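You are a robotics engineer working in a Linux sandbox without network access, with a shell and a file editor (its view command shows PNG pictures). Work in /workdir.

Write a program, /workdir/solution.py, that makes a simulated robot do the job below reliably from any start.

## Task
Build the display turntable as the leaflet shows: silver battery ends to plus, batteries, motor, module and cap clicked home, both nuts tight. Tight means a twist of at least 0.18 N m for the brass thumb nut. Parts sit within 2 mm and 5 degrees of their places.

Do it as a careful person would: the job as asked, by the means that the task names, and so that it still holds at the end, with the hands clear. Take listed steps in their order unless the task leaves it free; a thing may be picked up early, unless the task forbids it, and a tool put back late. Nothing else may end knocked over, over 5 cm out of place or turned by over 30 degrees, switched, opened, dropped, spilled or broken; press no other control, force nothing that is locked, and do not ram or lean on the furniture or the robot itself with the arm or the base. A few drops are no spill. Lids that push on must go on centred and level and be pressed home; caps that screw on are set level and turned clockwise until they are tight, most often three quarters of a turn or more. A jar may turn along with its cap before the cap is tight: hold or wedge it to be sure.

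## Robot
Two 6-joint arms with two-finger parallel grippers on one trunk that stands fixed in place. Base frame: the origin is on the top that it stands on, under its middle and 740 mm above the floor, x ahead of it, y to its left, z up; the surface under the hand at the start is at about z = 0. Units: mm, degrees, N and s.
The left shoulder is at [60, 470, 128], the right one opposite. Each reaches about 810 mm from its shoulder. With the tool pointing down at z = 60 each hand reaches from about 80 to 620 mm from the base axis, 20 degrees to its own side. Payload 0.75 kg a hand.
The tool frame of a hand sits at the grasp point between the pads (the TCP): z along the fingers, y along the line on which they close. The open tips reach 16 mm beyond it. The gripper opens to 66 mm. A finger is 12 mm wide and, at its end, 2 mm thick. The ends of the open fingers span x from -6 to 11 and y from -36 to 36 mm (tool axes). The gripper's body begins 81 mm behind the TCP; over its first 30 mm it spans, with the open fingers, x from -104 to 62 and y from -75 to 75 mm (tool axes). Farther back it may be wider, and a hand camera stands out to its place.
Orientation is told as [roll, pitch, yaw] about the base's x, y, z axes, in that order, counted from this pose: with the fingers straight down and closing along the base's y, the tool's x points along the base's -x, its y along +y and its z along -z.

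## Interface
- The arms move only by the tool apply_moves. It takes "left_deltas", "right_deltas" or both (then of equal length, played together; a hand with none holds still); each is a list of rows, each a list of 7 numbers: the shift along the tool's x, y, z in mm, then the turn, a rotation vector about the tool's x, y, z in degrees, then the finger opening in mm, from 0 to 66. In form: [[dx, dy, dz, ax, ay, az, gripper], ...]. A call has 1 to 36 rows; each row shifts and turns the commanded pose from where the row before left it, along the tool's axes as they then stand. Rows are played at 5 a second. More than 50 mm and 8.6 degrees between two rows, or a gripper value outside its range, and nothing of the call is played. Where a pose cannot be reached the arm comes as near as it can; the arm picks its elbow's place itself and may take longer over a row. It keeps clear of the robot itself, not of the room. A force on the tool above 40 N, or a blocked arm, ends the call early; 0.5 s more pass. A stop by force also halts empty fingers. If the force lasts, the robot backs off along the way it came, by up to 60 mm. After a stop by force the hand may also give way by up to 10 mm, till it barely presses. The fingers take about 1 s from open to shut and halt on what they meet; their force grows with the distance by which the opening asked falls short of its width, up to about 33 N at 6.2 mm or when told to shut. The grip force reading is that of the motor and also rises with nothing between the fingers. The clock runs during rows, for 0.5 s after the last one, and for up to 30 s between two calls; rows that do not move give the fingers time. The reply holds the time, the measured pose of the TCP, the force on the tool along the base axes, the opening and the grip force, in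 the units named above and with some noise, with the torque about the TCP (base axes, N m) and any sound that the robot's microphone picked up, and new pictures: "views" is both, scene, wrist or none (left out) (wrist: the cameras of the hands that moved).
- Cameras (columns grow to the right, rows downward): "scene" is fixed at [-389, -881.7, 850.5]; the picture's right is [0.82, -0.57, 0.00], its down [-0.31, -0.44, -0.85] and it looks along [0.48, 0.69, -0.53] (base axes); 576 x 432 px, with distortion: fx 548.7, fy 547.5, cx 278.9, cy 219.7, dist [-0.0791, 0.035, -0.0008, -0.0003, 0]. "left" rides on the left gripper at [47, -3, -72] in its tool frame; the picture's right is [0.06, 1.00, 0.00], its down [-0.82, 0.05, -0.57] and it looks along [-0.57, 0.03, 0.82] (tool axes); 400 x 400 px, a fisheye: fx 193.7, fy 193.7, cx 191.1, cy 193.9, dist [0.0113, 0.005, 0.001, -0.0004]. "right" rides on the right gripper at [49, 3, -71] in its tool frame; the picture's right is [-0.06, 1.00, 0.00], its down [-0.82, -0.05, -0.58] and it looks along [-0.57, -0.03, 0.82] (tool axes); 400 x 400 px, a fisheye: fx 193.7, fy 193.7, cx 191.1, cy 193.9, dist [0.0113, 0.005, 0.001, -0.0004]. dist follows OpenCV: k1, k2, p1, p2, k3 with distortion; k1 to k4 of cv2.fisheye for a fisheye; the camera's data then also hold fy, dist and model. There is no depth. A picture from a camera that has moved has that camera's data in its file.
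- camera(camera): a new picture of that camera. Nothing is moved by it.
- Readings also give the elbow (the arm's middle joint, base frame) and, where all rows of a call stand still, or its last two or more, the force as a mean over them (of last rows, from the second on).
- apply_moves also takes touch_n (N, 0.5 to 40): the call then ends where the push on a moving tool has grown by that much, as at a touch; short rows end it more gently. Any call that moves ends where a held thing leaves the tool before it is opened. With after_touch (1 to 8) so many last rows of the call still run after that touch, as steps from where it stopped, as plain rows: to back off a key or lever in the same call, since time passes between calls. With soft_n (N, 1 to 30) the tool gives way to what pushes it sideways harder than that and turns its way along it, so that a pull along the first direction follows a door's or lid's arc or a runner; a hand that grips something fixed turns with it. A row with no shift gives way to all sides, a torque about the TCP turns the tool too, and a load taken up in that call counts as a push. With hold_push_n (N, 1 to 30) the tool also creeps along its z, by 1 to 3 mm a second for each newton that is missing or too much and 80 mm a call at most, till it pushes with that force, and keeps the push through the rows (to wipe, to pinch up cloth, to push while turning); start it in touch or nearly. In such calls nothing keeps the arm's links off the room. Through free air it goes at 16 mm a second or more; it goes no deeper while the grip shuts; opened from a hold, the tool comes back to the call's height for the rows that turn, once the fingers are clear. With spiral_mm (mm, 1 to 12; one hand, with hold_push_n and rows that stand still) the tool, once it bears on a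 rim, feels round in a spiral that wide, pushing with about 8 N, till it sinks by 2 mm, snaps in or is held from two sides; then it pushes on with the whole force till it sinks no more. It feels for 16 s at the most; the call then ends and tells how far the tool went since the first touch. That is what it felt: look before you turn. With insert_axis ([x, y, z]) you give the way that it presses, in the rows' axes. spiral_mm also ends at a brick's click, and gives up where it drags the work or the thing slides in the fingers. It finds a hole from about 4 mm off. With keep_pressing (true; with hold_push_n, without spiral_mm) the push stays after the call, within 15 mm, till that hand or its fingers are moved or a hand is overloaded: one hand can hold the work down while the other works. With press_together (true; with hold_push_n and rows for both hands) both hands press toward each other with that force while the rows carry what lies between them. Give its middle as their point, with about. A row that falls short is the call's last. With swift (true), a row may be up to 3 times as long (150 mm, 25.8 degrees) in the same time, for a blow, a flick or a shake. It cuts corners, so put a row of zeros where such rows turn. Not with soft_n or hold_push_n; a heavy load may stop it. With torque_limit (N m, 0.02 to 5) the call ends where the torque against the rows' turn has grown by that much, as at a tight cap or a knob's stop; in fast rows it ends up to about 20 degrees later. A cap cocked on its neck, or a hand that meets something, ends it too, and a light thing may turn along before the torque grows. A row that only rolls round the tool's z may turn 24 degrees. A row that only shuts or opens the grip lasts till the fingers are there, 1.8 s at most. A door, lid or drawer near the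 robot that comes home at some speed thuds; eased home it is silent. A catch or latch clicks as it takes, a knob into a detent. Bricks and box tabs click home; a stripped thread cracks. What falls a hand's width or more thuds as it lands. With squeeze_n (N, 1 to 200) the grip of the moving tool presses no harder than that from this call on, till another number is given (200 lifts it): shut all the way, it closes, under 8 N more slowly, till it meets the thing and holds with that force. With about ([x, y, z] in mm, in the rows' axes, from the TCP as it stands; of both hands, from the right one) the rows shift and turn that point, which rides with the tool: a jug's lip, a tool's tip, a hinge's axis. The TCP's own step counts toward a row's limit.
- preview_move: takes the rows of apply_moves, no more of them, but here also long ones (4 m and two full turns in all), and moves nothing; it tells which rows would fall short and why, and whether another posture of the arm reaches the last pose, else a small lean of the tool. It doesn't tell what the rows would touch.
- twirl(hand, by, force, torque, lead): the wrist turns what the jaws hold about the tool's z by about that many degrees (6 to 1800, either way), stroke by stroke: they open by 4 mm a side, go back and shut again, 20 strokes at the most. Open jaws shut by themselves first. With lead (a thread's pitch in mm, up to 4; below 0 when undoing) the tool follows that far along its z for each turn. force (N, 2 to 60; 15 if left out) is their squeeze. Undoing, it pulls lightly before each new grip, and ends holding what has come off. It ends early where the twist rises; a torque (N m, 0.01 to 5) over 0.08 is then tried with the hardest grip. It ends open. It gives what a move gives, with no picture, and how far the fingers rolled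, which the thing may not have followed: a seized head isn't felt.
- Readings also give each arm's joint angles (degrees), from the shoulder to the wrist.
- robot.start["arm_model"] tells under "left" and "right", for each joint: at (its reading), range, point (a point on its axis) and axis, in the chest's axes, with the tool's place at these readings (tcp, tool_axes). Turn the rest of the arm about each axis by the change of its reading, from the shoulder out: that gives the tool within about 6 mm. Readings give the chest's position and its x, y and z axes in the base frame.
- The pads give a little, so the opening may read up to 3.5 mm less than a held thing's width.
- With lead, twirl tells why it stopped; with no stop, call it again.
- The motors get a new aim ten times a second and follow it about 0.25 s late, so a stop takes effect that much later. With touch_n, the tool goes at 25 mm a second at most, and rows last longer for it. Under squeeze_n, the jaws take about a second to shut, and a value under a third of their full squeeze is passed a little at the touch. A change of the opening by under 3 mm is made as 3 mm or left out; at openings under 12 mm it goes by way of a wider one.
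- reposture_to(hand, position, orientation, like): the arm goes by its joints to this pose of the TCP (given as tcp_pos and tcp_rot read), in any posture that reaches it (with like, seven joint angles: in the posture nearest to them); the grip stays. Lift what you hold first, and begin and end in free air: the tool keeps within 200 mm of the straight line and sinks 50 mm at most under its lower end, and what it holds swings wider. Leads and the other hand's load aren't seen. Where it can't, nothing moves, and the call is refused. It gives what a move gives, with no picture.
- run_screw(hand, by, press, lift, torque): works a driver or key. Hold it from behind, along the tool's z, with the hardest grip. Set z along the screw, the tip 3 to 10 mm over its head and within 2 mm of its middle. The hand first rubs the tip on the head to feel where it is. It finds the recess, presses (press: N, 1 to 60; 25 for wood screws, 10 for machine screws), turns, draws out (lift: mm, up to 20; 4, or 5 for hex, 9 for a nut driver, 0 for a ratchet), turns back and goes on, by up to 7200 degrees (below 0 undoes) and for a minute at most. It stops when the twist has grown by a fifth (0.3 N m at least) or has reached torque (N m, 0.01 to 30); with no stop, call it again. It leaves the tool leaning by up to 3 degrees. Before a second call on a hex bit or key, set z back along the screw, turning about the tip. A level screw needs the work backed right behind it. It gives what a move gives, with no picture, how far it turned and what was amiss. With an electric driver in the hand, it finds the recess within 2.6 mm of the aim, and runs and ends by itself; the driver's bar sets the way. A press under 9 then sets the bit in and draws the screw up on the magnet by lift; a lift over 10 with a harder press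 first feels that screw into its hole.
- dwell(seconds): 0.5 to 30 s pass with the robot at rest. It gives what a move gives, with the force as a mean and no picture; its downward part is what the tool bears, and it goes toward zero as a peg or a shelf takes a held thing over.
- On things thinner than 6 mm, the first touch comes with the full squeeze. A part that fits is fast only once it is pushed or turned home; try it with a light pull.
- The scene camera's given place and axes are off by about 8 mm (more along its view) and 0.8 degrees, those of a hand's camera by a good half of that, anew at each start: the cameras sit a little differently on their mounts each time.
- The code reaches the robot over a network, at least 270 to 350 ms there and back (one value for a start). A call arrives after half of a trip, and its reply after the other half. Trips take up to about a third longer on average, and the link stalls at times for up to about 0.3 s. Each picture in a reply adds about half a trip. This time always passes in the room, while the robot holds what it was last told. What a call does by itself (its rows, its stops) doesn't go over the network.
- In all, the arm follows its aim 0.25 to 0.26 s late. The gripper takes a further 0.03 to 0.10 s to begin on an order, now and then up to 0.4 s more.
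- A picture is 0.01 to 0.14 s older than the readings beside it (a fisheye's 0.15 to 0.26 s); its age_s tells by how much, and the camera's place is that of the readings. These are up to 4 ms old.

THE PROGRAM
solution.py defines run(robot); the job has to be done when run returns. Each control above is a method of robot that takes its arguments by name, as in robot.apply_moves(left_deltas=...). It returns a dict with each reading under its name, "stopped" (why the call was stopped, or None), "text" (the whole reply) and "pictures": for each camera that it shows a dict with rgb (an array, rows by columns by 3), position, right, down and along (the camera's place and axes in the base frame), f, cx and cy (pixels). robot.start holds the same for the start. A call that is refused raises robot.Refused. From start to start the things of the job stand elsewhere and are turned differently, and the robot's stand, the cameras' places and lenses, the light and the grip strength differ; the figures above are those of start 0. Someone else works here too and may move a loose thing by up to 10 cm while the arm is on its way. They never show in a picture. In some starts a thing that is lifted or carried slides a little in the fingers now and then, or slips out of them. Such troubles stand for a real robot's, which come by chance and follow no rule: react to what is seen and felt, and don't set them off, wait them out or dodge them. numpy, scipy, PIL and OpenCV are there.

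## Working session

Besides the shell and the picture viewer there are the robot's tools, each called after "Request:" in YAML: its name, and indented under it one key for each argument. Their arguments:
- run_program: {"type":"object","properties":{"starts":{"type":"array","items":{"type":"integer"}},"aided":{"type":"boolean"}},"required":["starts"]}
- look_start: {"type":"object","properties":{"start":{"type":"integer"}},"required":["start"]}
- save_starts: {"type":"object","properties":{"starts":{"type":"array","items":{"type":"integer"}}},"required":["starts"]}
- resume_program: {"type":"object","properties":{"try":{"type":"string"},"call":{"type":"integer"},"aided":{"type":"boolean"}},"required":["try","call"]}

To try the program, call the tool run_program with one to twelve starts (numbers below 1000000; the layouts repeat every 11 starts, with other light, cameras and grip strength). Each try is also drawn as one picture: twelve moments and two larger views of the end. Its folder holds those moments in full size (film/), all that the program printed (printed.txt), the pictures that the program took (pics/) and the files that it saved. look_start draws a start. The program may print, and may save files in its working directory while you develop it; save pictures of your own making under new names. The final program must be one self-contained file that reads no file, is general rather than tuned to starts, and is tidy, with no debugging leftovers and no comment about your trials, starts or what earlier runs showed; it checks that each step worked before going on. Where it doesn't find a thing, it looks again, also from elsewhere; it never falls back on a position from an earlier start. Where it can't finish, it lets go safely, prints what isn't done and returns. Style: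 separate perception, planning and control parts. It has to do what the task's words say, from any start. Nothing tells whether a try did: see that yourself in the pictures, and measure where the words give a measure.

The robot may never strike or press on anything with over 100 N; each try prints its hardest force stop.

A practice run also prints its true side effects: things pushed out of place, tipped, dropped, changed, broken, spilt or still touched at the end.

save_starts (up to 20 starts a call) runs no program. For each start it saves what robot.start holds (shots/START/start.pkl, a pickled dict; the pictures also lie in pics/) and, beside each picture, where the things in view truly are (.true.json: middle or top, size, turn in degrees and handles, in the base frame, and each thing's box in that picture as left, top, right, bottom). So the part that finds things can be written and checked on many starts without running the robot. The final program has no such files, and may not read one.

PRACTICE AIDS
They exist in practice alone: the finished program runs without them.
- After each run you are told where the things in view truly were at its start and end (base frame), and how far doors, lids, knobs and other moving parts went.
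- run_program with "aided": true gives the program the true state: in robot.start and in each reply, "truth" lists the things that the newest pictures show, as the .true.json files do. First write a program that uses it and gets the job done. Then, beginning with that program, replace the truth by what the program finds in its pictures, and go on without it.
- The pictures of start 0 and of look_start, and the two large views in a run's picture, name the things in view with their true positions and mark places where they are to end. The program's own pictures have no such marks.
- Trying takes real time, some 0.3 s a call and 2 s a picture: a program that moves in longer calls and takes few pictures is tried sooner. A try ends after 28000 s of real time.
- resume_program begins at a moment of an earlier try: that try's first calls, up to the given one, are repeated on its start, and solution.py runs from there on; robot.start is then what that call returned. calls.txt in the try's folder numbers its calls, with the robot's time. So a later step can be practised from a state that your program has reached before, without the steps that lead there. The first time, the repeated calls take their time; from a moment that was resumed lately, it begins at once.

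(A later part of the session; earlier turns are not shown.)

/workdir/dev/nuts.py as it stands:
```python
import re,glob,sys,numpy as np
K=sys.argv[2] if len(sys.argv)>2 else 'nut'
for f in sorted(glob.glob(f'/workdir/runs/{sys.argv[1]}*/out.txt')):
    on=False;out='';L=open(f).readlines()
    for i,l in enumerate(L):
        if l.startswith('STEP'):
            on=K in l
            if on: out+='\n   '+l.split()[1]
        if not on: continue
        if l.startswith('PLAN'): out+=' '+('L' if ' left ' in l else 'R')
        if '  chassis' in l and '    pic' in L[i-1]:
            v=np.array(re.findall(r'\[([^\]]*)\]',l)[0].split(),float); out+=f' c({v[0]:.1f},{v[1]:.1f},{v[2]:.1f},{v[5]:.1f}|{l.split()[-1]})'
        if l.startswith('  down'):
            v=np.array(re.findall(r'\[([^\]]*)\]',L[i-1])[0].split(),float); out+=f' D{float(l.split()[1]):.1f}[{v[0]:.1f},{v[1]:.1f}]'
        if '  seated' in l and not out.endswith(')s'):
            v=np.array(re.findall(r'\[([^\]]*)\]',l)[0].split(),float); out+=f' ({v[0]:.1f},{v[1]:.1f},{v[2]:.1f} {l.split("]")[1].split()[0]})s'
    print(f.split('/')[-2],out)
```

View /workdir/pics/a.png

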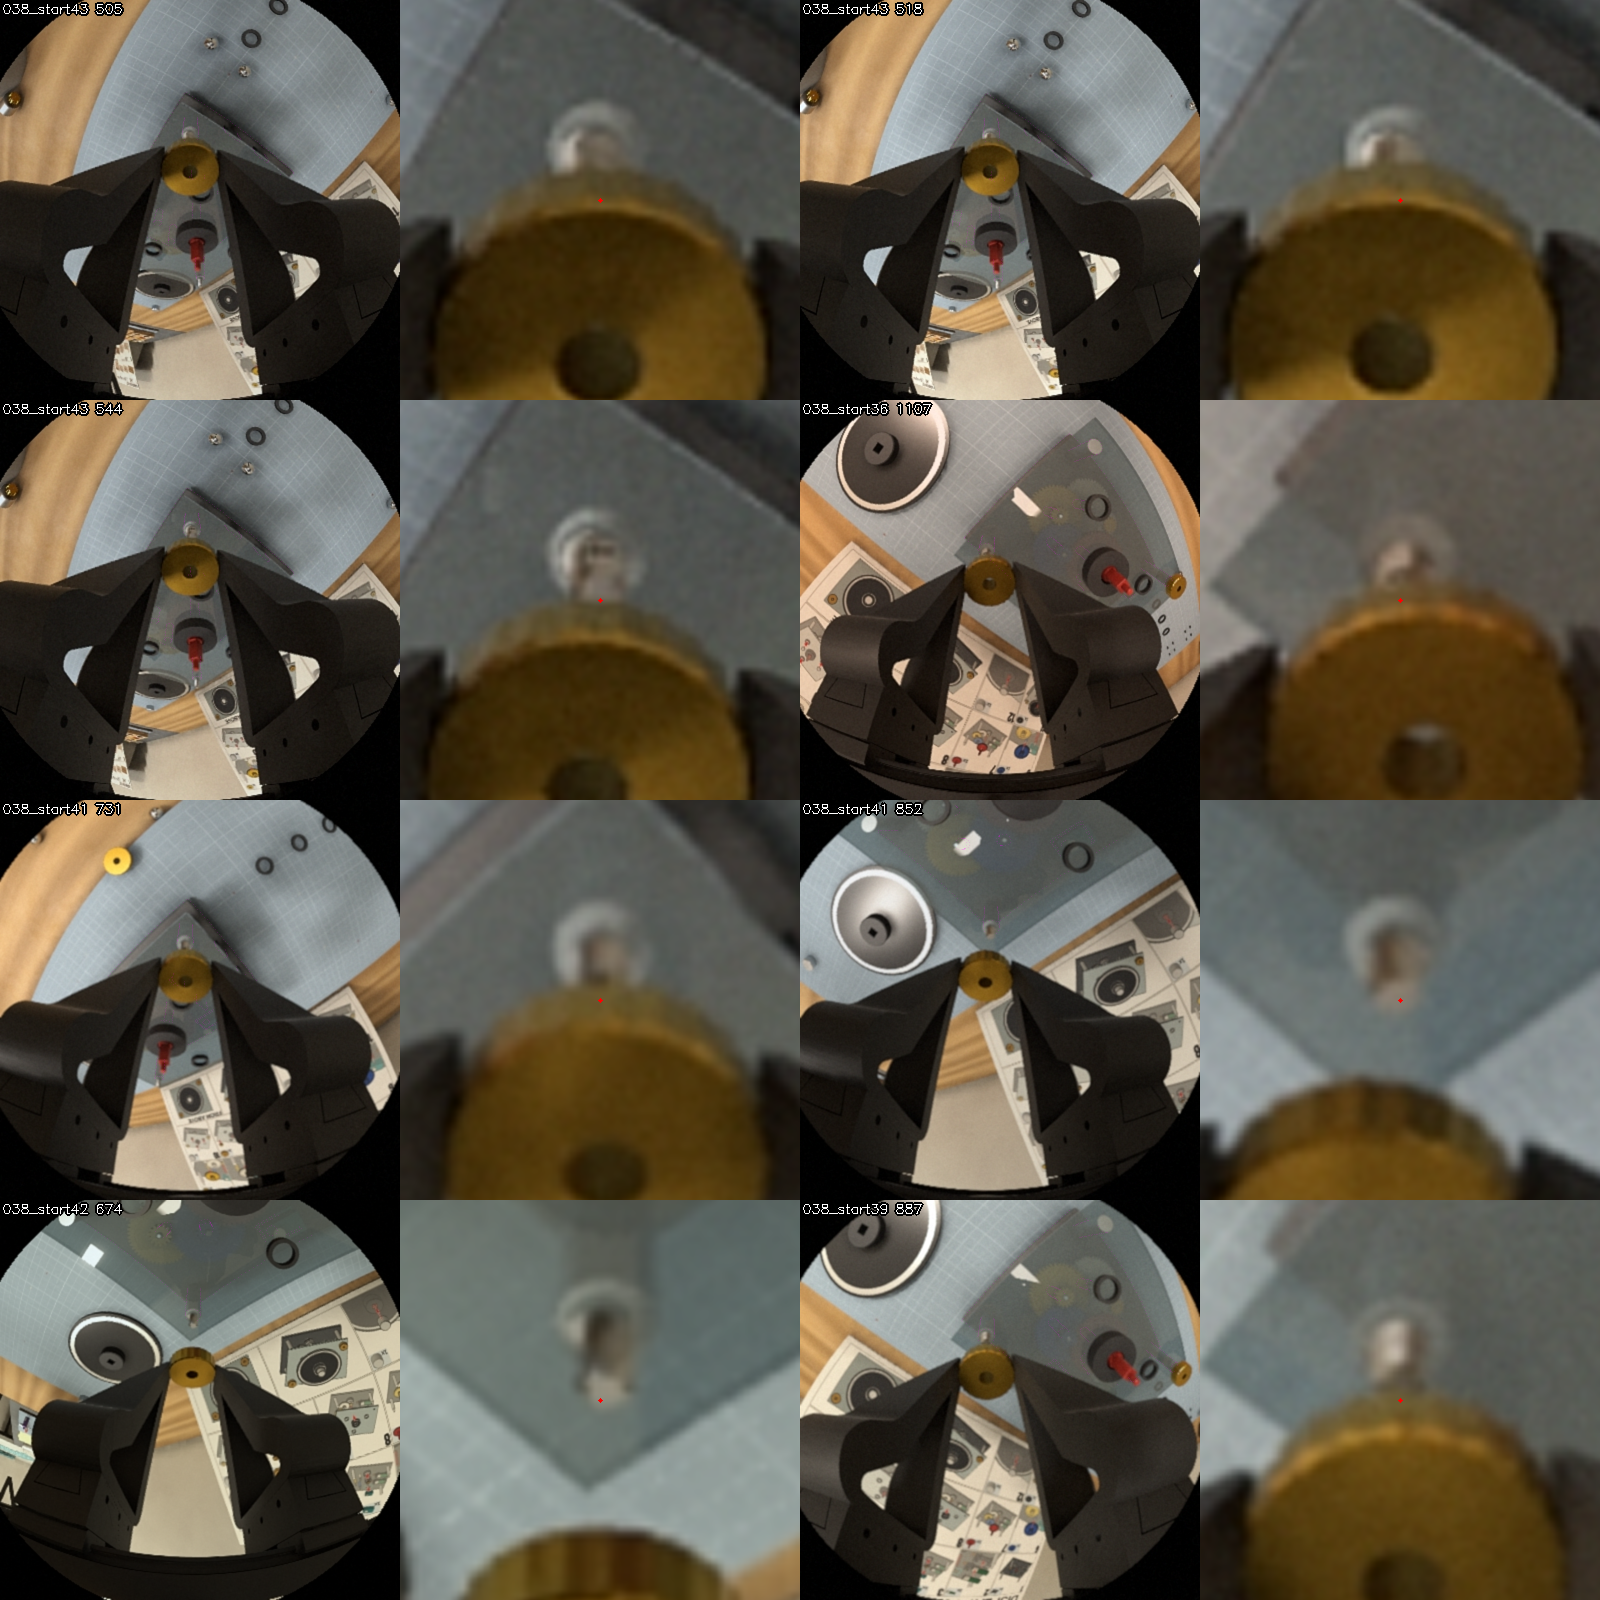

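```bash
cd /workdir/dev && cat > downs.py <<'EOF'
import re,glob,sys,numpy as np,collections
D=collections.defaultdict(list)
for run in sys.argv[1:]:
  for f in sorted(glob.glob(f'/workdir/runs/{run}*/out.txt')):
    L=open(f).readlines(); cur=None
    for i,l in enumerate(L):
        if l.startswith('STEP'): k=l.split()[2]; cur=[]; D[k].append((f.split('/')[-2][-2:],cur))
        if l.startswith('  at'): 
            v=np.array(re.findall(r'\[([^\]]*)\]',l)[0].split(),float)
            if np.hypot(*v[:2])>=1.1: cur.append('a')
        if l.startswith('  down') and 'glide' in L[i-1]:
            v=np.array(re.findall(r'\[([^\]]*)\]',L[i-1])[0].split(),float); cur.append(f'{float(l.split()[1]):.1f}'+(f'<{np.hypot(*v[:2]):.1f}>' if np.hypot(*v[:2])>1.3 else '')+('s' if 'snap' in l else ''))
for k,v in D.items(): print(k,len(v),' | '.join((s+':' if len(c)>1 else '')+' '.join(c) for s,c in v if c),'\n')
EOF
python3 downs.py 036 038
```

```text
battery 44 4.1 | 3.9 | 23:a 5.1 | 4.5 | 4.6 | 4.0 | 0.4s | 4.4 | 4.7 | 6.8 | 3.3 | 3.1 | 4.1 | 7.3 | 4.1 | 5.8 | 5.2 | 4.9 | 4.9 | 5.1 | 3.8 | 4.0 | 3.8 | 5.5 | 4.0 | 3.6 | 1.7 | 35:a a 3.6 | 4.8 | 5.2 | 4.2 | 3.8 | 4.1 | 1.8 | 4.3 | 8.1 | 3.4 | 3.0 | 3.5 | 3.3 | 1.9 | 3.6 | 1.0s | 6.3 

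module 22 4.1 | 5.0 | 4.3<1.4> | 4.6<1.3> | 27:a 5.8<1.5> | 5.6 | 4.2 | 4.8 | 4.5 | 4.3 | 5.0<1.4> | 34:a a 5.4 | 5.0 | 3.6 | 4.2 | 4.7 | 4.7 | 4.9 | 3.9 | 4.6 | 4.8 

motor 21 6.0 | 4.1 | 5.5 | 5.1 | 5.5 | 5.5 | 7.4 | 4.7 | 5.2 | 4.7 | 8.2 | 4.5 | 2.8 | 7.6 | 4.0 | 4.1 | 4.5 | 5.4 | 5.3 | 5.8 | 43:a a 8.1<4.1> 

white 21 22:14.1 14.7<1.3> a 15.1 -0.2 | 23:14.6<1.6> 13.8 13.8 a -0.7<1.6> | -0.8 | -0.6 | 27:a 13.5 -0.9 | 28:14.5 -0.0 | 29:14.6 14.2 a 15.5<4.3> 14.7<1.6> 14.4 -0.6<1.5> | 30:15.6 0.6 | -2.1<1.7> | -1.2 | 33:14.1 -0.8 | 34:13.6 14.3 14.6 13.8 14.7 -0.6<1.4> | 35:15.0<4.1> -0.9 | -0.7 | 37:a -1.0 | -1.8 | -1.0 | 40:13.4 15.2<4.6> 14.4 -0.7 | -0.6 | -1.8<1.8> | 43:a a -0.7 

yellow 21 -1.0 | -1.1 | -1.2 | 0.6 | -0.6 | -0.3 | 29:12.8<1.5> -2.1<1.3> | -1.4 | -1.5 | -0.6 | -1.6 | -1.1 | 35:14.4 -0.3 | -1.0 | 37:a 0.0 | -0.1 | -0.9 | 40:a -1.9 | -1.7 | -0.9 | -0.4 

blue 21 -0.4 | -2.0 | -1.2 | 25:13.9 -0.7 | 27:13.2 -1.0 | 28:13.0 -1.0 | -2.0 | -1.9 | -1.0 | -1.8 | 33:14.7 14.5 15.7 -0.3<1.4> | -2.8<1.4> | 35:a 13.0 -1.4 | -1.4 | -1.0 | -1.2 | -1.5 | -2.1 | -2.1 | -2.5<1.8> | -2.2 

red 21 22:14.5 -0.5 | -2.1 | 24:a 0.7 | -2.5 | 27:14.5 15.1 15.7 a -0.0 | 0.5 | -2.7<2.1> | 1.0 | 31:a -2.9<1.4> | 32:14.7 0.0 | -0.1 | -1.9 | -0.1 | 36:14.2 -0.6 | 37:a 0.4 | -0.5 | 0.2 | -3.0<1.8> | -2.5 | -0.9 | -1.2 

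top 21 -0.1 | -0.1 | 0.7 | 1.1 | 0.6 | 0.1 | 31:13.6 0.3 | 0.1 | -0.0 | 0.3 | 0.0 | 0.1 | 0.4 | 0.1 | 0.2 | 0.4 | 0.0 | 0.3 

nut 36 5.2 | 5.0 | 6.0 | 7.6 | 24:8.6<2.0> 4.7<2.5> | 4.5<1.9> | 5.3 | 27:8.8 5.1<1.4> | 5.8 | 5.2 | 5.0 | 5.8 | 5.7 | 5.1<1.6> | 6.2 | 4.9 | 6.4 | 4.9 | 4.9 | 5.3 | 5.9 | 7.5 | 5.5 | 5.0 | 5.7 | 38:a 4.9 | 4.8 | 39:9.1 6.0 | 5.2 | 4.7 | 41:8.7 5.1 | 41:8.3 5.5 | 4.4 | 42:9.7 4.2 | 43:8.7 8.4 8.3 8.0 21.3 6.4 | 2.3 

ball 48 2.1<1.3> | 1.9 | 1.5 | 1.7 | 2.9 | 1.0<1.6> | 1.7 | 24:5.1 5.0 5.0 4.3 | 1.6 | 2.1<1.7> | 2.3 | 27:a 3.3<1.4> | 2.1<2.9> | 2.5 | 3.0 | -2.2 | 1.4 | 0.9 | 2.2 | 2.4 | 2.2 | 0.8 | 1.2 | 1.0 | 2.7 | 1.9<2.0> | 2.0 | 2.2<1.6> | 3.5 | 35:a 4.4 | 2.2 | 2.8 | 2.2 | 2.5 | 1.9 | 2.6 | 1.5 | 3.0 | 1.6<1.4> | 2.6 | 1.4 | 2.2 | 1.4<1.3> | 2.8 | 2.1<2.3> | 2.3 | 3.2 | 1.0 

platter 16 22:17.1 17.1 18.5<1.9> 18.6<1.4> 16.7 17.4 16.7<1.4> 18.4 16.4 16.5 16.2 16.4 16.4 18.1 16.4 16.4 16.2 16.2 16.1 a 16.2<1.3> 16.1 17.8<1.4> 15.9<1.9> 16.7 15.8 15.8 15.6 16.0<1.8> 15.9 15.9<1.6> 15.7<1.5> 15.8 0.6 | 23:15.7<2.1> 0.4 | 0.3 | 2.5 | 2.4 | 1.0 | 31:17.6<1.7> 17.2 17.8 18.3<1.4> 17.1 18.6 18.2<1.7> 17.4 17.2 17.3 17.3 17.2<1.8> 18.6 18.3 a 17.9<1.6> 17.4 17.2 17.5 17.1 16.8<2.6> 18.5 17.2 18.4 17.3 17.0 17.4 17.2 18.0 18.2 18.4 17.1<1.7> 17.2 17.4 18.0 a 17.0 18.0<1.3> 18.2 18.4<1.8> 18.2 17.4 17.3 17.1 17.3 18.5 18.4 17.2 18.2<1.7> 17.4 17.2 17.1 17.0 18.3 a 18.4 18.3 17.2<1.7> 17.2 | 0.4 | 0.5 | 0.6 | 0.6 | 0.8<1.7> | 0.7<1.5> | 0.1 | 1.1 | 0.1 

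cap 15 8.1 | 5.7<2.3> | 5.7 | 3.9<1.9> | 5.0<1.5> | 33:9.1 4.0 | 6.5<1.8> | 5.7<3.0> | 7.8 | 38:a 6.7 | 5.3 | 6.2<2.2> | 5.8 | 7.1 
```

```bash
cd /workdir/dev && for k in "white" "yellow" "blue" "red"; do echo "== $k"; cat ../runs/03[68]*/out.txt | grep "ERR.*$k" | sed 's/.*ERR //' | awk -F'|' '{split($2,a," "); n++; for(i=1;i<=5;i++){s[i]+=a[i];q[i]+=a[i]^2}} END{for(i=1;i<=5;i++) printf "%.2f+-%.2f  ", s[i]/n, sqrt(q[i]/n-(s[i]/n)^2); print n}'; done; python3 nuts.py 036 white | grep -v "^0" | cut -c1-330;  python3 nuts.py 038 white | grep -v "^0"| cut -c1-330
```

```text
== white
-0.03+-0.45  -0.27+-0.50  -0.69+-0.49  0.25+-0.52  -0.11+-0.43  23
== yellow
-0.21+-0.39  -0.22+-0.39  -0.92+-0.71  0.33+-0.40  -0.12+-0.33  16
== blue
0.36+-0.53  -0.36+-0.49  -1.22+-0.55  -0.33+-0.71  -0.08+-0.40  16
== red
0.03+-0.68  -0.48+-0.89  -1.06+-1.32  0.12+-1.15  -0.04+-0.38  20
   4 R c(0.1,-0.1,-0.0,-0.1|358) D14.1[0.0,-0.3] c(-0.1,0.2,-0.1,0.0|317) D14.7[0.5,1.2] c(0.1,-0.3,-0.1,-0.0|321) D15.1[-0.1,1.1] c(-0.1,-0.1,0.0,-0.0|326) D-0.2[1.3,0.2] (-0.0,-0.5,0.4 0.77)s
   4 R c(-0.1,-0.5,-0.1,-0.1|322) D14.6[0.8,1.4] c(0.1,-0.1,0.1,0.1|316) D13.8[-0.2,0.8] c(-0.1,-0.2,0.1,-0.0|322) D13.8[-0.8,0.5] c(-0.2,-0.1,-0.0,0.1|317) D-0.7[1.6,0.1] (-0.1,-0.1,0.2 0.73)s
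   4 R c(0.0,0.0,-0.1,-0.0|269) D-0.8[0.1,0.1] (-0.1,-0.1,0.1 0.74)s
   4 R R c(-0.2,-0.2,-0.1,-0.1|299) D-0.6[0.2,0.5] (-0.2,-0.2,-0.5 0.78)s
   4 R c(0.0,0.2,-0.1,-0.0|262) D13.5[0.4,0.5] c(0.2,-0.0,0.0,0.0|266) D-0.9[0.1,0.1] (0.0,0.0,-0.5 0.74)s
   4 R c(-0.2,-0.0,0.0,0.1|259) D14.5[0.1,0.6] c(0.1,-0.0,0.1,-0.1|297) D-0.0[-0.4,-0.3] (-0.4,-0.1,0.3 0.73)s
   4 R c(-0.4,0.8,-0.1,0.1|398) D14.6[0.3,1.0] c(0.1,0.1,0.2,-0.0|379) D14.2[0.3,0.5] c(-0.4,-0.2,-0.1,0.0|386) D15.5[1.8,3.9] c(0.2,0.2,-0.2,-0.0|361) D14.7[1.0,1.2] c(0.2,-0.0,0.1,-0.1|383) D14.4[-0.2,-0.3] c(0.2,0.1,-0.0,-0.0|384) D-0.6[0.3,1.4] (-0.4,-0.1,0.3 0.73)s
   4 R c(0.1,0.1,-0.0,0.0|351) D15.6[1.0,0.4] c(0.1,-0.1,-0.2,0.0|311) D0.6[-0.5,-0.2] (-0.3,-0.3,0.1 0.75)s
   4 R c(0.3,-0.6,-0.3,0.1|371) D-2.1[1.0,1.4] (0.2,0.3,-0.6 0.75)s
   4 R c(0.2,-0.1,0.0,-0.1|298) D-1.2[0.2,-0.2] (-0.2,-0.2,-0.3 0.78)s
   4 R c(-0.1,-0.1,-0.0,-0.1|328) D14.1[-0.1,1.2] c(-0.0,0.1,-0.0,0.0|266) D-0.8[0.0,0.2] (0.3,-0.0,-0.5 0.77)s
   4 R c(-0.2,-0.9,0.1,-0.2|331) D13.6[0.0,0.0] c(0.1,0.1,-0.0,0.0|333) D14.3[0.2,0.7] c(-0.2,0.0,-0.0,-0.1|347) D14.6[-0.6,0.4] c(0.2,0.2,-0.0,0.1|337) D13.8[1.2,-0.1] c(0.1,-0.7,-0.2,-0.0|354) D14.7[-0.4,0.2] c(-0.4,0.5,0.1,0.0|322) D-0.6[0.8,1.2] (0.1,-0.0,-0.2 0.74)s
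   4 R c(-0.1,-0.2,-0.0,-0.0|272) D15.0[2.3,3.4] c(0.1,-0.1,0.0,-0.0|269) D-0.9[-0.1,-0.0] (-0.1,-0.3,0.4 0.75)s
   4 R c(-0.2,-0.2,0.1,-0.1|269) D-0.7[0.3,0.1] (0.0,-0.0,-0.1 0.77)s
   4 R c(-0.4,0.9,-0.1,0.0|255) D-1.0[-0.1,0.1] (0.3,0.1,-0.9 0.76)s
   4 R c(-0.0,-0.0,0.0,-0.1|262) D-1.8[0.2,0.6] (-0.3,0.0,-0.2 0.71)s
   4 R c(-0.2,-0.2,0.1,-0.1|262) D-1.0[-0.2,-0.2] (0.3,0.2,-0.4 0.73)s
   4 R c(-0.3,0.8,0.1,0.0|405) D13.4[-0.3,0.4] c(-0.2,-0.0,-0.1,0.0|384) D15.2[1.8,4.2] c(0.1,-0.0,-0.1,-0.0|382) D14.4[-0.5,0.5] c(0.1,-0.1,-0.0,0.0|370) D-0.7[1.2,0.4] (0.1,-0.4,0.2 0.73)s
   4 R c(0.6,-0.2,-0.2,0.0|370) D-0.6[-0.2,0.3] (-0.0,0.1,0.1 0.74)s
   4 R c(0.3,-0.4,-0.2,0.0|337) D-1.8[1.2,1.4] (0.3,-0.1,-0.1 0.75)s
   4 R c(-0.1,0.1,-0.0,-0.1|262) D-0.7[0.3,0.0] (0.2,-0.0,-0.5 0.77)s
```

```bash
cd /workdir/dev && cat > pushes.py <<'EOF'
import re,glob,sys,numpy as np,collections
for run in sys.argv[1:]:
  for f in sorted(glob.glob(f'/workdir/runs/{run}*/out.txt')):
    L=open(f).readlines()
    for i,l in enumerate(L):
        if l.startswith('STEP'): k=l.split()[2]
        if l.startswith('  down') and 'glide' in L[i-1] and k in('battery','module','motor','cap') and float(l.split()[1])>(6.2 if k!='module' else 5.3):
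            V=lambda l:[np.array(x.split(),float) for x in re.findall(r'\[([^\]]*)\]',l)]
            s=f.split('/')[-2][-2:]+' '+k+' '+' '.join(f'{V(m)[0][2]:.1f}({np.hypot(*V(m)[0][:2]):.1f}|{V(m)[2][2]:.0f})' for m in L[i-3:i] if 'glide' in m)+' ::'
            for m in L[i+1:i+14]:
                if 'push' in m: s+=f' {float(m.split()[1]):.0f}N {V(m)[0][2]:.1f}({np.hypot(*V(m)[0][:2]):.1f})'+('SNAP' if 'snap' in m else '')
                else: break
            print(s)
EOF
python3 pushes.py 036 038
```

```text
23 cap 10.7(0.5|3) 8.6(0.8|3) 8.1(0.7|6) :: 6N 8.1(0.5) 11N 7.4(1.5) 16N 0.8(3.3) 16N -0.5(3.0) 16N -0.6(3.0) 21N -2.9(3.1) 21N -3.1(2.9) 26N -3.2(3.0) 31N -3.4(3.1) 33N -3.5(3.0) 33N -3.6(3.0)
26 battery 8.3(0.6|2) 7.1(0.8|3) 6.8(0.6|6) :: 6N 4.8(0.7) 6N 4.3(0.6) 11N 0.5(0.6)SNAP
27 module 6.9(1.0|5) 5.9(1.5|8) 5.8(1.5|10) :: 6N 5.8(1.5) 11N 5.5(1.1) 16N 5.5(1.2) 21N 5.2(1.0) 26N 3.9(0.6) 26N 1.7(0.9) 26N -0.1(0.5)SNAP
28 battery 8.2(0.1|3) 8.0(0.1|4) 7.3(0.4|6) :: 6N 4.8(1.0) 6N 4.5(1.0) 11N 2.0(1.2) 11N -0.7(1.2)SNAP
28 module 8.3(1.1|3) 5.8(1.2|6) 5.6(1.0|11) :: 6N 5.5(0.9) 11N 4.2(0.2) 11N 4.2(0.3) 16N -0.1(0.9)SNAP
29 motor 7.6(0.7|1) 7.4(0.4|7) :: 6N 4.2(0.7) 6N 3.6(0.7) 11N 3.1(0.7) 16N -0.4(0.8)SNAP
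33 motor 8.6(0.3|2) 8.2(0.6|7) :: 6N 6.9(0.8) 6N 6.5(0.8) 11N 4.4(0.9) 11N 3.8(0.8) 16N 0.2(0.5)SNAP
33 cap 11.2(0.2|3) 9.4(0.4|3) 9.1(0.9|8) :: 6N 9.2(0.8) 11N 8.5(0.9) 16N 8.3(0.9) 21N 2.7(2.1) 21N 0.7(2.5) 21N 0.7(1.9) 26N 0.5(2.4) 31N -2.7(3.5) 31N -2.6(3.1) 33N -2.7(3.3) 33N -2.7(3.4)
34 module 7.6(0.3|4) 5.6(0.4|5) 5.4(0.5|10) :: 6N 5.3(0.4) 11N 5.1(0.3) 16N 4.8(0.3) 21N 4.5(0.2) 26N 4.1(0.5) 31N 4.2(0.4) 33N 4.1(0.5) 33N -1.4(1.3)SNAP
34 cap 8.2(0.9|2) 7.0(1.1|6) 6.5(1.8|8) :: 6N 6.4(0.7) 11N 4.8(0.8) 11N 4.1(0.8) 16N 0.2(1.2)SNAP
36 motor 8.2(0.3|2) 7.6(0.4|6) :: 6N 6.5(0.5) 6N 5.6(0.4) 11N 3.7(0.5) 11N 3.5(0.5) 16N -1.2(0.6)SNAP
37 cap 8.2(0.1|4) 7.9(0.0|5) 7.8(0.6|6) :: 6N 7.2(2.7) 11N 4.8(3.1) 11N 4.4(2.9) 16N 0.5(3.8)SNAP
38 cap 8.4(0.6|3) 6.8(1.1|6) 6.7(1.3|6) :: 6N 6.6(1.6) 11N 4.3(1.8) 11N 3.9(1.7) 16N 0.0(2.2)SNAP
39 battery 8.5(0.5|3) 8.1(0.6|6) :: 6N 5.7(1.4) 6N 4.2(1.6) 6N 4.1(1.7) 11N 1.0(1.6) 11N -0.6(1.7)SNAP
42 cap 10.1(0.3|3) 7.3(0.5|2) 7.1(0.6|7) :: 6N 5.1(0.5) 6N 3.6(0.5) 6N 2.9(0.5) 11N 1.9(0.6) 16N -2.2(0.6)SNAP
43 battery 7.8(0.6|2) 6.9(0.8|4) 6.3(0.9|6) :: 6N 4.5(0.6) 6N 4.4(0.6) 11N 2.8(0.6) 11N -0.2(0.6)SNAP
43 motor 9.0(2.9|1) 8.3(4.1|3) 8.1(4.1|6) :: 6N 8.0(4.4) 11N 7.8(4.5) 16N 6.7(3.6) 16N 6.6(3.4) 21N 5.9(2.8) 26N 3.8(1.5)
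```

```bash
cd /workdir && awk '/^STEP 15/{on=1} on' runs/038_start33/out.txt | cut -c1-170 | grep -v "^  inspect" | awk '/glide/{g=$0;n++; if(n>0) buf[n%3]=$0; next} {if(n){for(i=n-2;i<=n;i++) if(i>0) print buf[i%3]}; n=0; print}' | head -120
```

```text
STEP 15 cap call 1206 sim 2246.50 wall 1148.06 cpu 101.98
  strays [([464.0, -142.0, 11.0], 95, np.float64(0.59)), ([462.0, -143.0, 13.0], 103, np.float64(0.52)), ([462.0, -143.0, 13.0], 103, np.float64(0.52))]
  hole 5.309896 [30.12 32.62 39.09]
PLAN cap right 66.16 (131.0, 22) (array([187. , -15. ,  23.5]), 180.0)
  track [ 0.34 -0.18  0.1   0.13 -0.22 -0.  ] 0.40 0.32 82
     glide [-0.11 -3.69  5.57] [-0.58  0.73  0.09] [-1.8 -3.1  2.5] 0 
     glide [-1.78 -2.18  1.58] [-0.63  0.95  0.04] [-3.  -5.1  2.1] 0 
     glide [-1.2  -1.89 -0.56] [-0.8   0.96  0.03] [-3.5 -4.8  2.6] 0 
  track [-0.4   0.05 -0.07  0.15  0.06 -0.  ] 0.27 0.22 80
  miss [ 1.18 -1.72  0.12] [-4.48 -5.33  2.07]
  closed 20.90 [-3.23 -4.32  1.61]
  inhand [  3.36   0.1    2.26  -0.11 -10.54  -0.07] 0.53 0.67
    pic 1224 held [-2.13  0.38  8.11] tilt 179.50 w 20.90 [([194.0, -15.0, 45.0], 170)] 
     glide [ 0.22 -3.01  3.02] [-1.85  0.23 -1.06] [-0.9 -5.1  1.9] 0 
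     glide [-0.13  1.11  2.72] [ 0.16 -0.39  0.71] [-2.3 -5.6  3.5] 0.83 
     glide [0.35 1.76 2.44] [ 0.35 -0.42  0.85] [-4.  -8.1  6.2] 1.35 
PLAN cap right 5.00 (0.0, 22) (array([187., -15.,  10.]), 0.0)
  track [-0.23 -0.29  0.15  0.2   0.08 -0.  ] 0.48 0.48 79
     glide [ 0.47 -2.49  3.48] [-0.91  0.31 -0.02] [-1.1 -6.4  1.1] 0 
     glide [-0.56 -1.77  1.18] [-0.91  0.31  0.09] [-1.4 -6.7  0.8] 0 
     glide [-0.69 -1.31 -2.15] [-1.09  0.37  0.1 ] [-3.2 -7.8  1.2] 0 
  track [-0.04 -0.03  0.16  0.26 -0.2   0.  ] 0.49 0.32148635 79
  miss [-1.12 -0.23 -2.33] [-2.67 -7.56  0.75]
  closed 20.90 [-2.66 -7.51 -0.16]
  inhand [-0.02 -0.01  0.25  0.65 -0.17  0.  ] 0.54 0.56
    pic 1248 held [ 0.02  0.25 17.59] tilt 0.69 w 20.90 [([194.0, -14.0, 50.0], 179)] 
     glide [0.38 1.87 0.1 ] [ 0.22 -0.05  0.02] [-2.8 -5.7  0.6] 0 
     glide [ 0.57  2.4  -0.2 ] [ 0.31 -0.02  0.12] [-1.2 -3.   4.7] 0.50 
     glide [ 0.58  3.05 -0.28] [ 0.43 -0.1   0.14] [-1.7 -3.9  6. ] 1.22 
PLAN cap left 0.00 (0.0, 22) None
  track [-0.27  0.09  0.15 -0.41 -0.07  0.  ] 0.65 0.65 79
     glide [-0.1  -0.24  4.01] [-0.07 -0.08  0.  ] [ 0.5 -1.8  3.4] 0 
     glide [-0.39  0.37  1.81] [-0.07 -0.08  0.  ] [ 0.8 -1.4  2.7] 0 
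     glide [-0.6   0.39 -0.38] [ 0.02 -0.05  0.  ] [-0.2  0.2  2.8] 0 
  track [-0.07  0.25  0.15 -0.56 -0.19  0.  ] 0.60 0.60 79
  miss [-0.39  0.41 -0.92] [ 0.06 -0.15  2.82]
  closed 20.90 [ 1.03 -3.26  4.  ]
  inhand [-0.07  0.27  0.24  0.29  0.08  0.  ] 0.65 0.69
    pic 1278 held [-0.02  0.01 18.43] tilt 0.23 w 20.90 [([312.0, 106.0, 142.0], 178)] 
  chassis [ 0.45 -0.21  0.12  0.   -0.02 -0.  ] 0.73 258
     glide [-0.02 -0.54 16.78] [-0.14 -0.01  0.01] [-0.2 -1.8  3.1] 0 
     glide [-0.32  0.17 13.58] [-0.14 -0.01  0.01] [ 2.  -2.   2.7] 0 
     glide [-0.51 -0.05 12.08] [-0.22 -0.07  0.01] [ 1.2 -1.7  2.4] 0 
  at [-0.51 -0.05 12.08]
     glide [-0.21  0.05 11.18] [-0.22 -0.07  0.01] [ 0.1 -1.4  2.6] 0 
     glide [-0.41 -0.04  9.38] [-0.22 -0.07  0.02] [ 1.1 -0.8  3.1] 0 
     glide [ 0.34 -0.82  9.06] [-0.47 -0.23  0.02] [ 2.1 -2.9  8.1] 0.48 
  down 9.06 
     push 6.00 [-0.55  0.61  9.19] [-0.05  0.04  0.02] [-2.7  3.5  5.3] 
     push 11.00 [-0.73  0.59  8.49] [-0.13 -0.01  0.02] [ 0.7 -0.1 12.2] 
     push 16.00 [-0.73  0.59  8.29] [-0.13 -0.01  0.02] [ 0.9 -2.9 15.5] 
     push 21.00 [-1.26  1.69  2.74] [0.45 0.37 0.02] [ 3.2 -4.6 17.4] 
     push 21.00 [-1.56  1.91  0.71] [ 0.17  0.07 -0.08] [ 4.  -5.4 20.7] 
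     push 21.00 [-1.23  1.46  0.7 ] [ 0.   -0.04 -0.08] [ 3.9 -4.7 22.3] 
     push 26.00 [-1.85  1.54  0.5 ] [-0.05  0.04 -0.08] [-0.8 -0.5 25.4] 
     push 31.00 [-2.39  2.61 -2.68] [ 0.12  0.15 -0.08] [ 2.5 -3.7 29.6] 
     push 31.00 [-2.11  2.25 -2.6 ] [-0.08 -0.1  -0.08] [ 6.2 -6.8 34.3] 
     push 33.00 [-2.21  2.45 -2.7 ] [-0.08 -0.1  -0.08] [ 3.6 -4.  35.7] 
     push 33.00 [-2.31  2.45 -2.7 ] [-0.08 -0.1  -0.08] [ 2.  -3.2 36. ] 
  chassis [-1.1  -0.13 -0.09  0.02 -0.05  0.  ] 0.79 613
  seated [ 1.92  0.66 -1.08 -0.47  3.6  -0.02] 0.20 0.5911169 120
  chassis [-0.17 -0.1  -0.43 -0.01 -0.06  0.  ] 0.78 618
  seated [ 1.54  0.02 -0.72  2.75  3.69 -0.02] 0.20 0.6801983 124
  chassis [-0.15  0.21  0.35  0.02 -0.01  0.  ] 0.78 621
  seated [ 2.59  0.27 -2.34 -0.17  3.38  0.  ] 0.23 0.73969686 115
NOT SEATED?
  strays [([285.0, 132.0, 89.0], 12, np.float64(0.79)), ([285.0, 131.0, 89.0], 11, np.float64(0.79)), ([286.0, 129.0, 102.0], 169, np.float64(0.79))]
TROUBLE the cap has not stayed in its seat
  strays [([287.0, 128.0, 89.0], 7, np.float64(0.81)), ([287.0, 129.0, 89.0], 7, np.float64(0.81)), ([287.0, 129.0, 89.0], 7, np.float64(0.81))]
PLAN cap left 0.98 (6.0, 22) None
  track [-0.2  -0.16 -0.03  0.09 -0.49 -0.  ] 0.72 0.72 78
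     glide [ 0.2  -0.23  1.63] [-0.02 -0.04 -0.17] [ 0.5 -0.7  2.8] 0 
     glide [ 0.4  -0.23  0.73] [-0.02 -0.04 -0.17] [0.8 0.1 3.8] 0 
     glide [-0.12  0.7  -1.96] [ 0.1   0.04 -0.17] [ 0.9 -1.   2.9] 0 
  track [ 0.54 -0.04 -0.09 -0.04 -0.16  0.  ] 0.55 0.5144556 79
  miss [-0.95 -0.59 -2.14] [ 0.94 -1.31  2.57]
  closed 21.10 [ 1.74 -1.84  4.41]
  inhand [-1.29  0.35 -0.08  2.57  9.46 -0.  ] 0.52 0.60
    pic 1330 held [-0.63  0.06 18.66] tilt 0.46 w 21.10 [([310.0, 110.0, 150.0], 7)] 
  chassis [ 0.53  0.56  0.1   0.01 -0.04  0.  ] 0.77 240
     glide [-0.4  -0.09 17.98] [-0.36 -0.11  0.19] [-1.2 -1.4  3. ] 0 
     glide [-0.31 -0.08 14.98] [-0.36 -0.11  0.19] [ 1.  -1.2  3.5] 0 
     glide [-0.51  0.33 11.58] [-0.36 -0.11  0.19] [1.  0.4 1.9] 0 
  at [-0.51  0.33 11.58]
     glide [ 0.15 -0.49  6.17] [-0.47 -0.31  0.18] [ 0.6 -1.7  4.4] 0 
     glide [ 0.16 -0.52  4.66] [-0.55 -0.36  0.19] [ 3.5 -3.5  5.6] 0 
     glide [ 0.69 -0.97  4.05] [-0.72 -0.47  0.19] [ 2.7 -4.5  9. ] 0.18 
  down 4.05 
     push 6.00 [-0.15  0.44  4.21] [-0.05 -0.03  0.18] [-4.   5.5  3.6] 
     push 11.00 [-0.05  0.34  4.11] [-0.05 -0.03  0.18] [ 2.9 -4.  12.3] 
     push 16.00 [-0.26  0.37  2.42] [0.03 0.02 0.18] [ 0.9 -0.8 12.8] 
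     push 16.00 [-0.3   0.53  1.04] [0.2  0.13 0.18] [ 0.7 -2.5 13.8] 
     push 16.00 [-0.44  0.99 -2.34] [0.37 0.24 0.19] [ 2.  -3.  14.9] snap
  chassis [ 0.43 -0.02 -0.26  0.01 -0.01  0.  ] 0.76 616
  seated [-0.22  0.28  0.34  2.03  3.74 -0.  ] 0.73 1.00 159
END 1354 1294.76 cpu 118.20 MB 232
```

```bash
cd /workdir/dev && cat > seats.py <<'EOF'
import re,glob,sys,numpy as np,collections
D=collections.defaultdict(list)
for run in sys.argv[1:]:
  for f in sorted(glob.glob(f'/workdir/runs/{run}*/out.txt')):
    for l in open(f):
        if l.startswith('STEP'): k=l.split()[2]
        if l.startswith('  seated'):
            v=np.array(re.findall(r'\[([^\]]*)\]',l)[0].split(),float); r=l.split(']')[1].split()
            D[k].append((float(r[0]),float(r[1]),*v,int(f.split('/')[-2][-2:])))
np.set_printoptions(precision=2,suppress=True,linewidth=200)
for k,v in D.items():
    v=np.array(v); g=v[v[:,0]>0.45]
    print(k,len(v),'low:',[(int(r[-1]),r[0],round(r[1],2)) for r in v[np.argsort(v[:,0])][:7].tolist()],'\n     like min',np.sort(g[:,1])[:3],'mean',g[:,2:8].mean(0),'maxabs',abs(g[:,2:8]).max(0))
EOF
python3 seats.py 036 038
```

```text
battery 44 low: [(40, 0.52, 1.0), (22, 0.56, 1.0), (35, 0.56, 1.0), (24, 0.56, 1.0), (40, 0.56, 1.0), (38, 0.57, 1.0), (34, 0.58, 1.0)] 
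     like min [1. 1. 1.] mean [-0.66 -0.11  0.02  0.    0.68 -0.17] maxabs [1.   0.41 1.64 0.   3.3  1.2 ]
module 21 low: [(40, 0.64, 1.0), (22, 0.65, 1.0), (41, 0.65, 1.0), (23, 0.66, 1.0), (37, 0.66, 0.78), (36, 0.67, 1.0), (34, 0.67, 1.0)] 
     like min [0.78 1.   1.  ] mean [-0.51 -0.25 -0.77 -0.66  0.55  0.33] maxabs [1.   0.54 1.92 1.99 1.86 0.71]
motor 24 low: [(43, 0.33, 0.27), (43, 0.4, 0.27), (43, 0.43, 0.28), (29, 0.62, 1.0), (36, 0.63, 0.83), (24, 0.64, 1.0), (33, 0.65, 1.0)] 
     like min [0.78 0.83 0.86] mean [-0.14  1.07 -0.38  2.49 -0.73 -0.  ] maxabs [1.38 1.83 1.47 5.02 4.39 0.01]
white 21 low: [(38, 0.71, 1.0), (23, 0.73, 1.0), (29, 0.73, 1.0), (28, 0.73, 1.0), (40, 0.73, 1.0), (39, 0.73, 1.0), (27, 0.74, 1.0)] 
     like min [1. 1. 1.] mean [-0.01 -0.08 -0.14 -0.02 -0.08  0.  ] maxabs [0.44 0.46 0.91 0.52 0.76 0.  ]
yellow 21 low: [(38, 0.64, 1.0), (41, 0.64, 1.0), (43, 0.65, 1.0), (29, 0.65, 1.0), (27, 0.66, 1.0), (22, 0.66, 1.0), (30, 0.67, 1.0)] 
     like min [1. 1. 1.] mean [ 0.23 -0.09 -0.47 -0.33 -0.26  0.  ] maxabs [0.61 0.41 1.27 1.44 1.16 0.  ]
blue 21 low: [(30, 0.47, 1.0), (41, 0.48, 1.0), (34, 0.5, 1.0), (23, 0.52, 1.0), (40, 0.53, 1.0), (42, 0.54, 1.0), (38, 0.55, 1.0)] 
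     like min [1. 1. 1.] mean [-0.17 -0.13 -1.14 -1.03  0.41  0.  ] maxabs [0.48 0.5  1.8  3.08 2.5  0.  ]
red 21 low: [(24, 0.48, 1.0), (28, 0.51, 1.0), (39, 0.51, 1.0), (27, 0.52, 1.0), (35, 0.53, 1.0), (38, 0.55, 1.0), (23, 0.56, 1.0)] 
     like min [1. 1. 1.] mean [ 0.03 -0.04 -0.82  0.05  0.52  0.  ] maxabs [0.55 0.53 1.82 1.84 2.3  0.  ]
top 18 low: [(39, 0.63, 1.0), (36, 0.66, 1.0), (40, 0.67, 1.0), (34, 0.68, 1.0), (24, 0.69, 1.0), (35, 0.69, 1.0), (42, 0.69, 1.0)] 
     like min [1. 1. 1.] mean [-0.18  0.28 -0.13  0.22 -0.23 -0.11] maxabs [1.26 1.23 0.67 0.39 0.51 0.68]
nut 118 low: [(43, 0.09, 0.52), (36, 0.09, 0.4), (36, 0.09, 0.75), (36, 0.09, 0.75), (36, 0.11, 0.75), (43, 0.11, 0.4), (43, 0.12, 0.52)] 
     like min [1. 1. 1.] mean [ 0.18  0.29  3.39  0.25 -0.33 -0.  ] maxabs [ 1.91  1.43  8.77  6.17 10.65  0.02]
ball 48 low: [(39, 0.33, 1.0), (42, 0.39, 0.91), (23, 0.4, 1.0), (24, 0.41, 1.0), (27, 0.45, 1.0), (40, 0.45, 1.0), (38, 0.46, 0.97)] 
     like min [0.9  0.92 0.97] mean [-0.16 -0.22  0.92  0.    0.    0.  ] maxabs [2.8  3.04 4.25 0.   0.   0.  ]
platter 15 low: [(34, 0.71, 1.0), (41, 0.71, 1.0), (40, 0.72, 1.0), (22, 0.73, 1.0), (23, 0.73, 1.0), (42, 0.74, 1.0), (30, 0.74, 1.0)] 
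     like min [1. 1. 1.] mean [ 0.09 -0.12  0.58  0.13 -0.24 -0.17] maxabs [1.02 1.3  1.48 0.95 1.06 2.56]
cap 19 low: [(33, 0.2, 0.59), (33, 0.2, 0.68), (33, 0.23, 0.74), (24, 0.62, 1.0), (38, 0.68, 1.0), (34, 0.69, 1.0), (30, 0.69, 1.0)] 
     like min [1. 1. 1.] mean [-0.42 -0.2   0.46  0.48  0.98  0.  ] maxabs [2.01 1.41 4.88 5.74 5.86 0.02]
```

```bash
cd /workdir && for s in 33 34 35 37 38 39 40 41 42; do echo "== $s"; grep -h "TROUBLE\|LOST\|SLID\|NOT SEATED\|no view\|tight travel\|END\|!!.*force\|!!.*lean" runs/038_start$s/out.txt | cut -c1-170; done; grep -h "PLAN" runs/038*/out.txt | awk '{for(i=1;i<=NF;i++) if($i=="left"||$i=="right"){c=$(i+1); if(c>5) print}}' | cut -c1-110
```

```text
== 33
  tight travel 35.34 [297.95 605.54 167.12] [139.06 607.8  166.28] 213.86 7.77 15.75
  tight travel 64.24 [140.72 609.06 170.14] [340.  440.2 219.8] 186.91 14.13 15.33
TROUBLE the battery has moved
TROUBLE the battery is not where it was seen
  !! 224 ['stopped in row 2 (left hand): the force on the tool passed its limit at 40 N (the readings are from after the stop); the commanded pose is now the measured one
TROUBLE the left arm stopped: stopped in row 2 (left hand): the force on the tool passed its limit at 40 N (the readings are from after the stop); the commanded pose is n
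TROUBLE the ball is not where it was seen
  tight travel 98.50 [235.03 -72.94  57.85] [308.93 108.49 158.68] 274.16 21.67 23.82
NOT SEATED?
TROUBLE the cap has not stayed in its seat
END 1354 1294.76 cpu 118.20 MB 232
== 34
  tight travel 90.62 [355.95 620.62 167.01] [178.74 609.27 166.28] 203.44 11.11 10.11
  tight travel 85.09 [180.75 610.2  170.34] [340.1 440.2 220.1] 184.61 14.79 13.79
TROUBLE the left arm stopped: stopped in row 6 (left hand): the held thing left the tool; the commanded pose is now the measured one
LOST top plate [417.1  361.36 143.68] [ 63.02 248.03   0.07]
  SLID [ 0.05 -0.2  -2.61 -0.89  0.89 -0.01]
END 1089 1090.36 cpu 73.08 MB 205
== 35
END 1032 965.50 cpu 55.40 MB 230
== 37
  tight travel 16.79 [323.62 574.   164.91] [146.84 563.36 166.28] 149.10 3.69 14.27
  tight travel 65.21 [148.63 564.34 169.07] [340.1 440.1 220. ] 139.57 14.11 14.19
TROUBLE the battery is not where it was seen
END 957 973.41 cpu 60.33 MB 220
== 38
END 1115 1001.53 cpu 61.29 MB 235
== 39
END 1369 1019.49 cpu 57.29 MB 230
== 40
  tight travel 91.23 [369.07 613.78 165.75] [191.23 606.69 166.28] 201.87 15.22 11.17
  tight travel 88.58 [192.02 607.54 169.54] [340.1 440.1 220. ] 187.08 17.86 14.07
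  SLID [-2.44  1.34  1.87 10.4  18.05 -0.04]
END 1022 1114.05 cpu 105.10 MB 235
== 41
  tight travel 82.91 [359.04 617.   166.31] [181.34 607.67 166.28] 201.84 15.07 11.78
  tight travel 85.48 [182.29 608.58 169.85] [340.  440.1 219.9] 184.32 14.68 13.68
  tight travel 75.47 [254.39 564.88  72.32] [239.74 571.19  63.81] 216.16 10.22 10.51
  tight travel 75.94 [240.33 571.02  48.58] [336.31 166.21  74.57] 192.34 13.29 10.63
  tight travel 79.93 [340.34 -69.07  59.28] [355.82 111.38 160.53] 286.26 17.59 22.88
END 1228 1097.56 cpu 76.77 MB 248
== 42
  tight travel 99.81 [373.42 628.38 166.78] [195.54 616.22 166.28] 212.24 15.37 12.59
TROUBLE the motor is not where it was seen
  SLID [-1.99  0.02 -5.7   0.    0.71 -0.01]
TROUBLE the right arm stopped: stopped in row 7 (right hand): the held thing left the tool; the commanded pose is now the measured one
LOST platter [405.83 -70.17 123.53] [  19.51 -195.46   -0.45]
END 1043 1089.60 cpu 75.51 MB 225
PLAN battery left 24.55 (28.0, 49.5) (array([115., 165.,   0.]), 0.0)
PLAN battery left 25.41 (27.0, 49.5) (array([115., 165.,   0.]), 0.0)
PLAN battery left 5.11 (14.0, 14) None
PLAN red gear right 5.16 (0.0, 14) (array([199., -45.,  10.]), 0.0)
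PLAN platter right 6.32 (0.0, 34) (array([235., -75.,  10.]), 0.0)
PLAN cap right 66.16 (131.0, 22) (array([187. , -15. ,  23.5]), 180.0)
PLAN battery left 17.06 (20.0, 49.5) (array([151., 150.,   0.]), 0.0)
PLAN blue gear left 5.88 (14.0, 13) None
PLAN platter right 5.53 (6.0, 34) (array([127.,  75.,   0.]), 0.0)
PLAN cap right 5.18 (0.0, 22) (array([175., -30.,   0.]), 0.0)
PLAN nut left 7.25 (28.0, 26) None
PLAN nut right 5.77 (13.0, 26) None
PLAN battery left 9.40 (6.0, 14) (array([391., 120.,  10.]), 0.0)
PLAN battery left 5.39 (13.0, 14) None
PLAN nut right 6.62 (7.0, 26) None
PLAN module left 7.56 (14.0, 32) None
PLAN battery left 7.95 (18.0, 14) None
PLAN nut left 5.67 (0.0, 26) (array([175.,  45.,   0.]), 0.0)
PLAN battery left 8.02 (13.0, 14) None
PLAN ball left 6.57 (21.0, 14) None
PLAN platter right 5.31 (0.0, 34) (array([127.,  60.,   0.]), 0.0)
PLAN battery left 7.97 (18.0, 14) None
PLAN module left 14.45 (29.0, 18) (array([163.,  60.,   0.]), 0.0)
PLAN red gear right 6.09 (6.0, 14) (array([199., -30.,   0.]), 0.0)
PLAN nut left 6.67 (20.0, 26) None
PLAN nut left 8.45 (14.0, 26) (array([127., -60.,   0.]), 0.0)
PLAN nut right 50.01 (179.0, 26) (array([ 127., -120.,   13.]), 180.0)
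```

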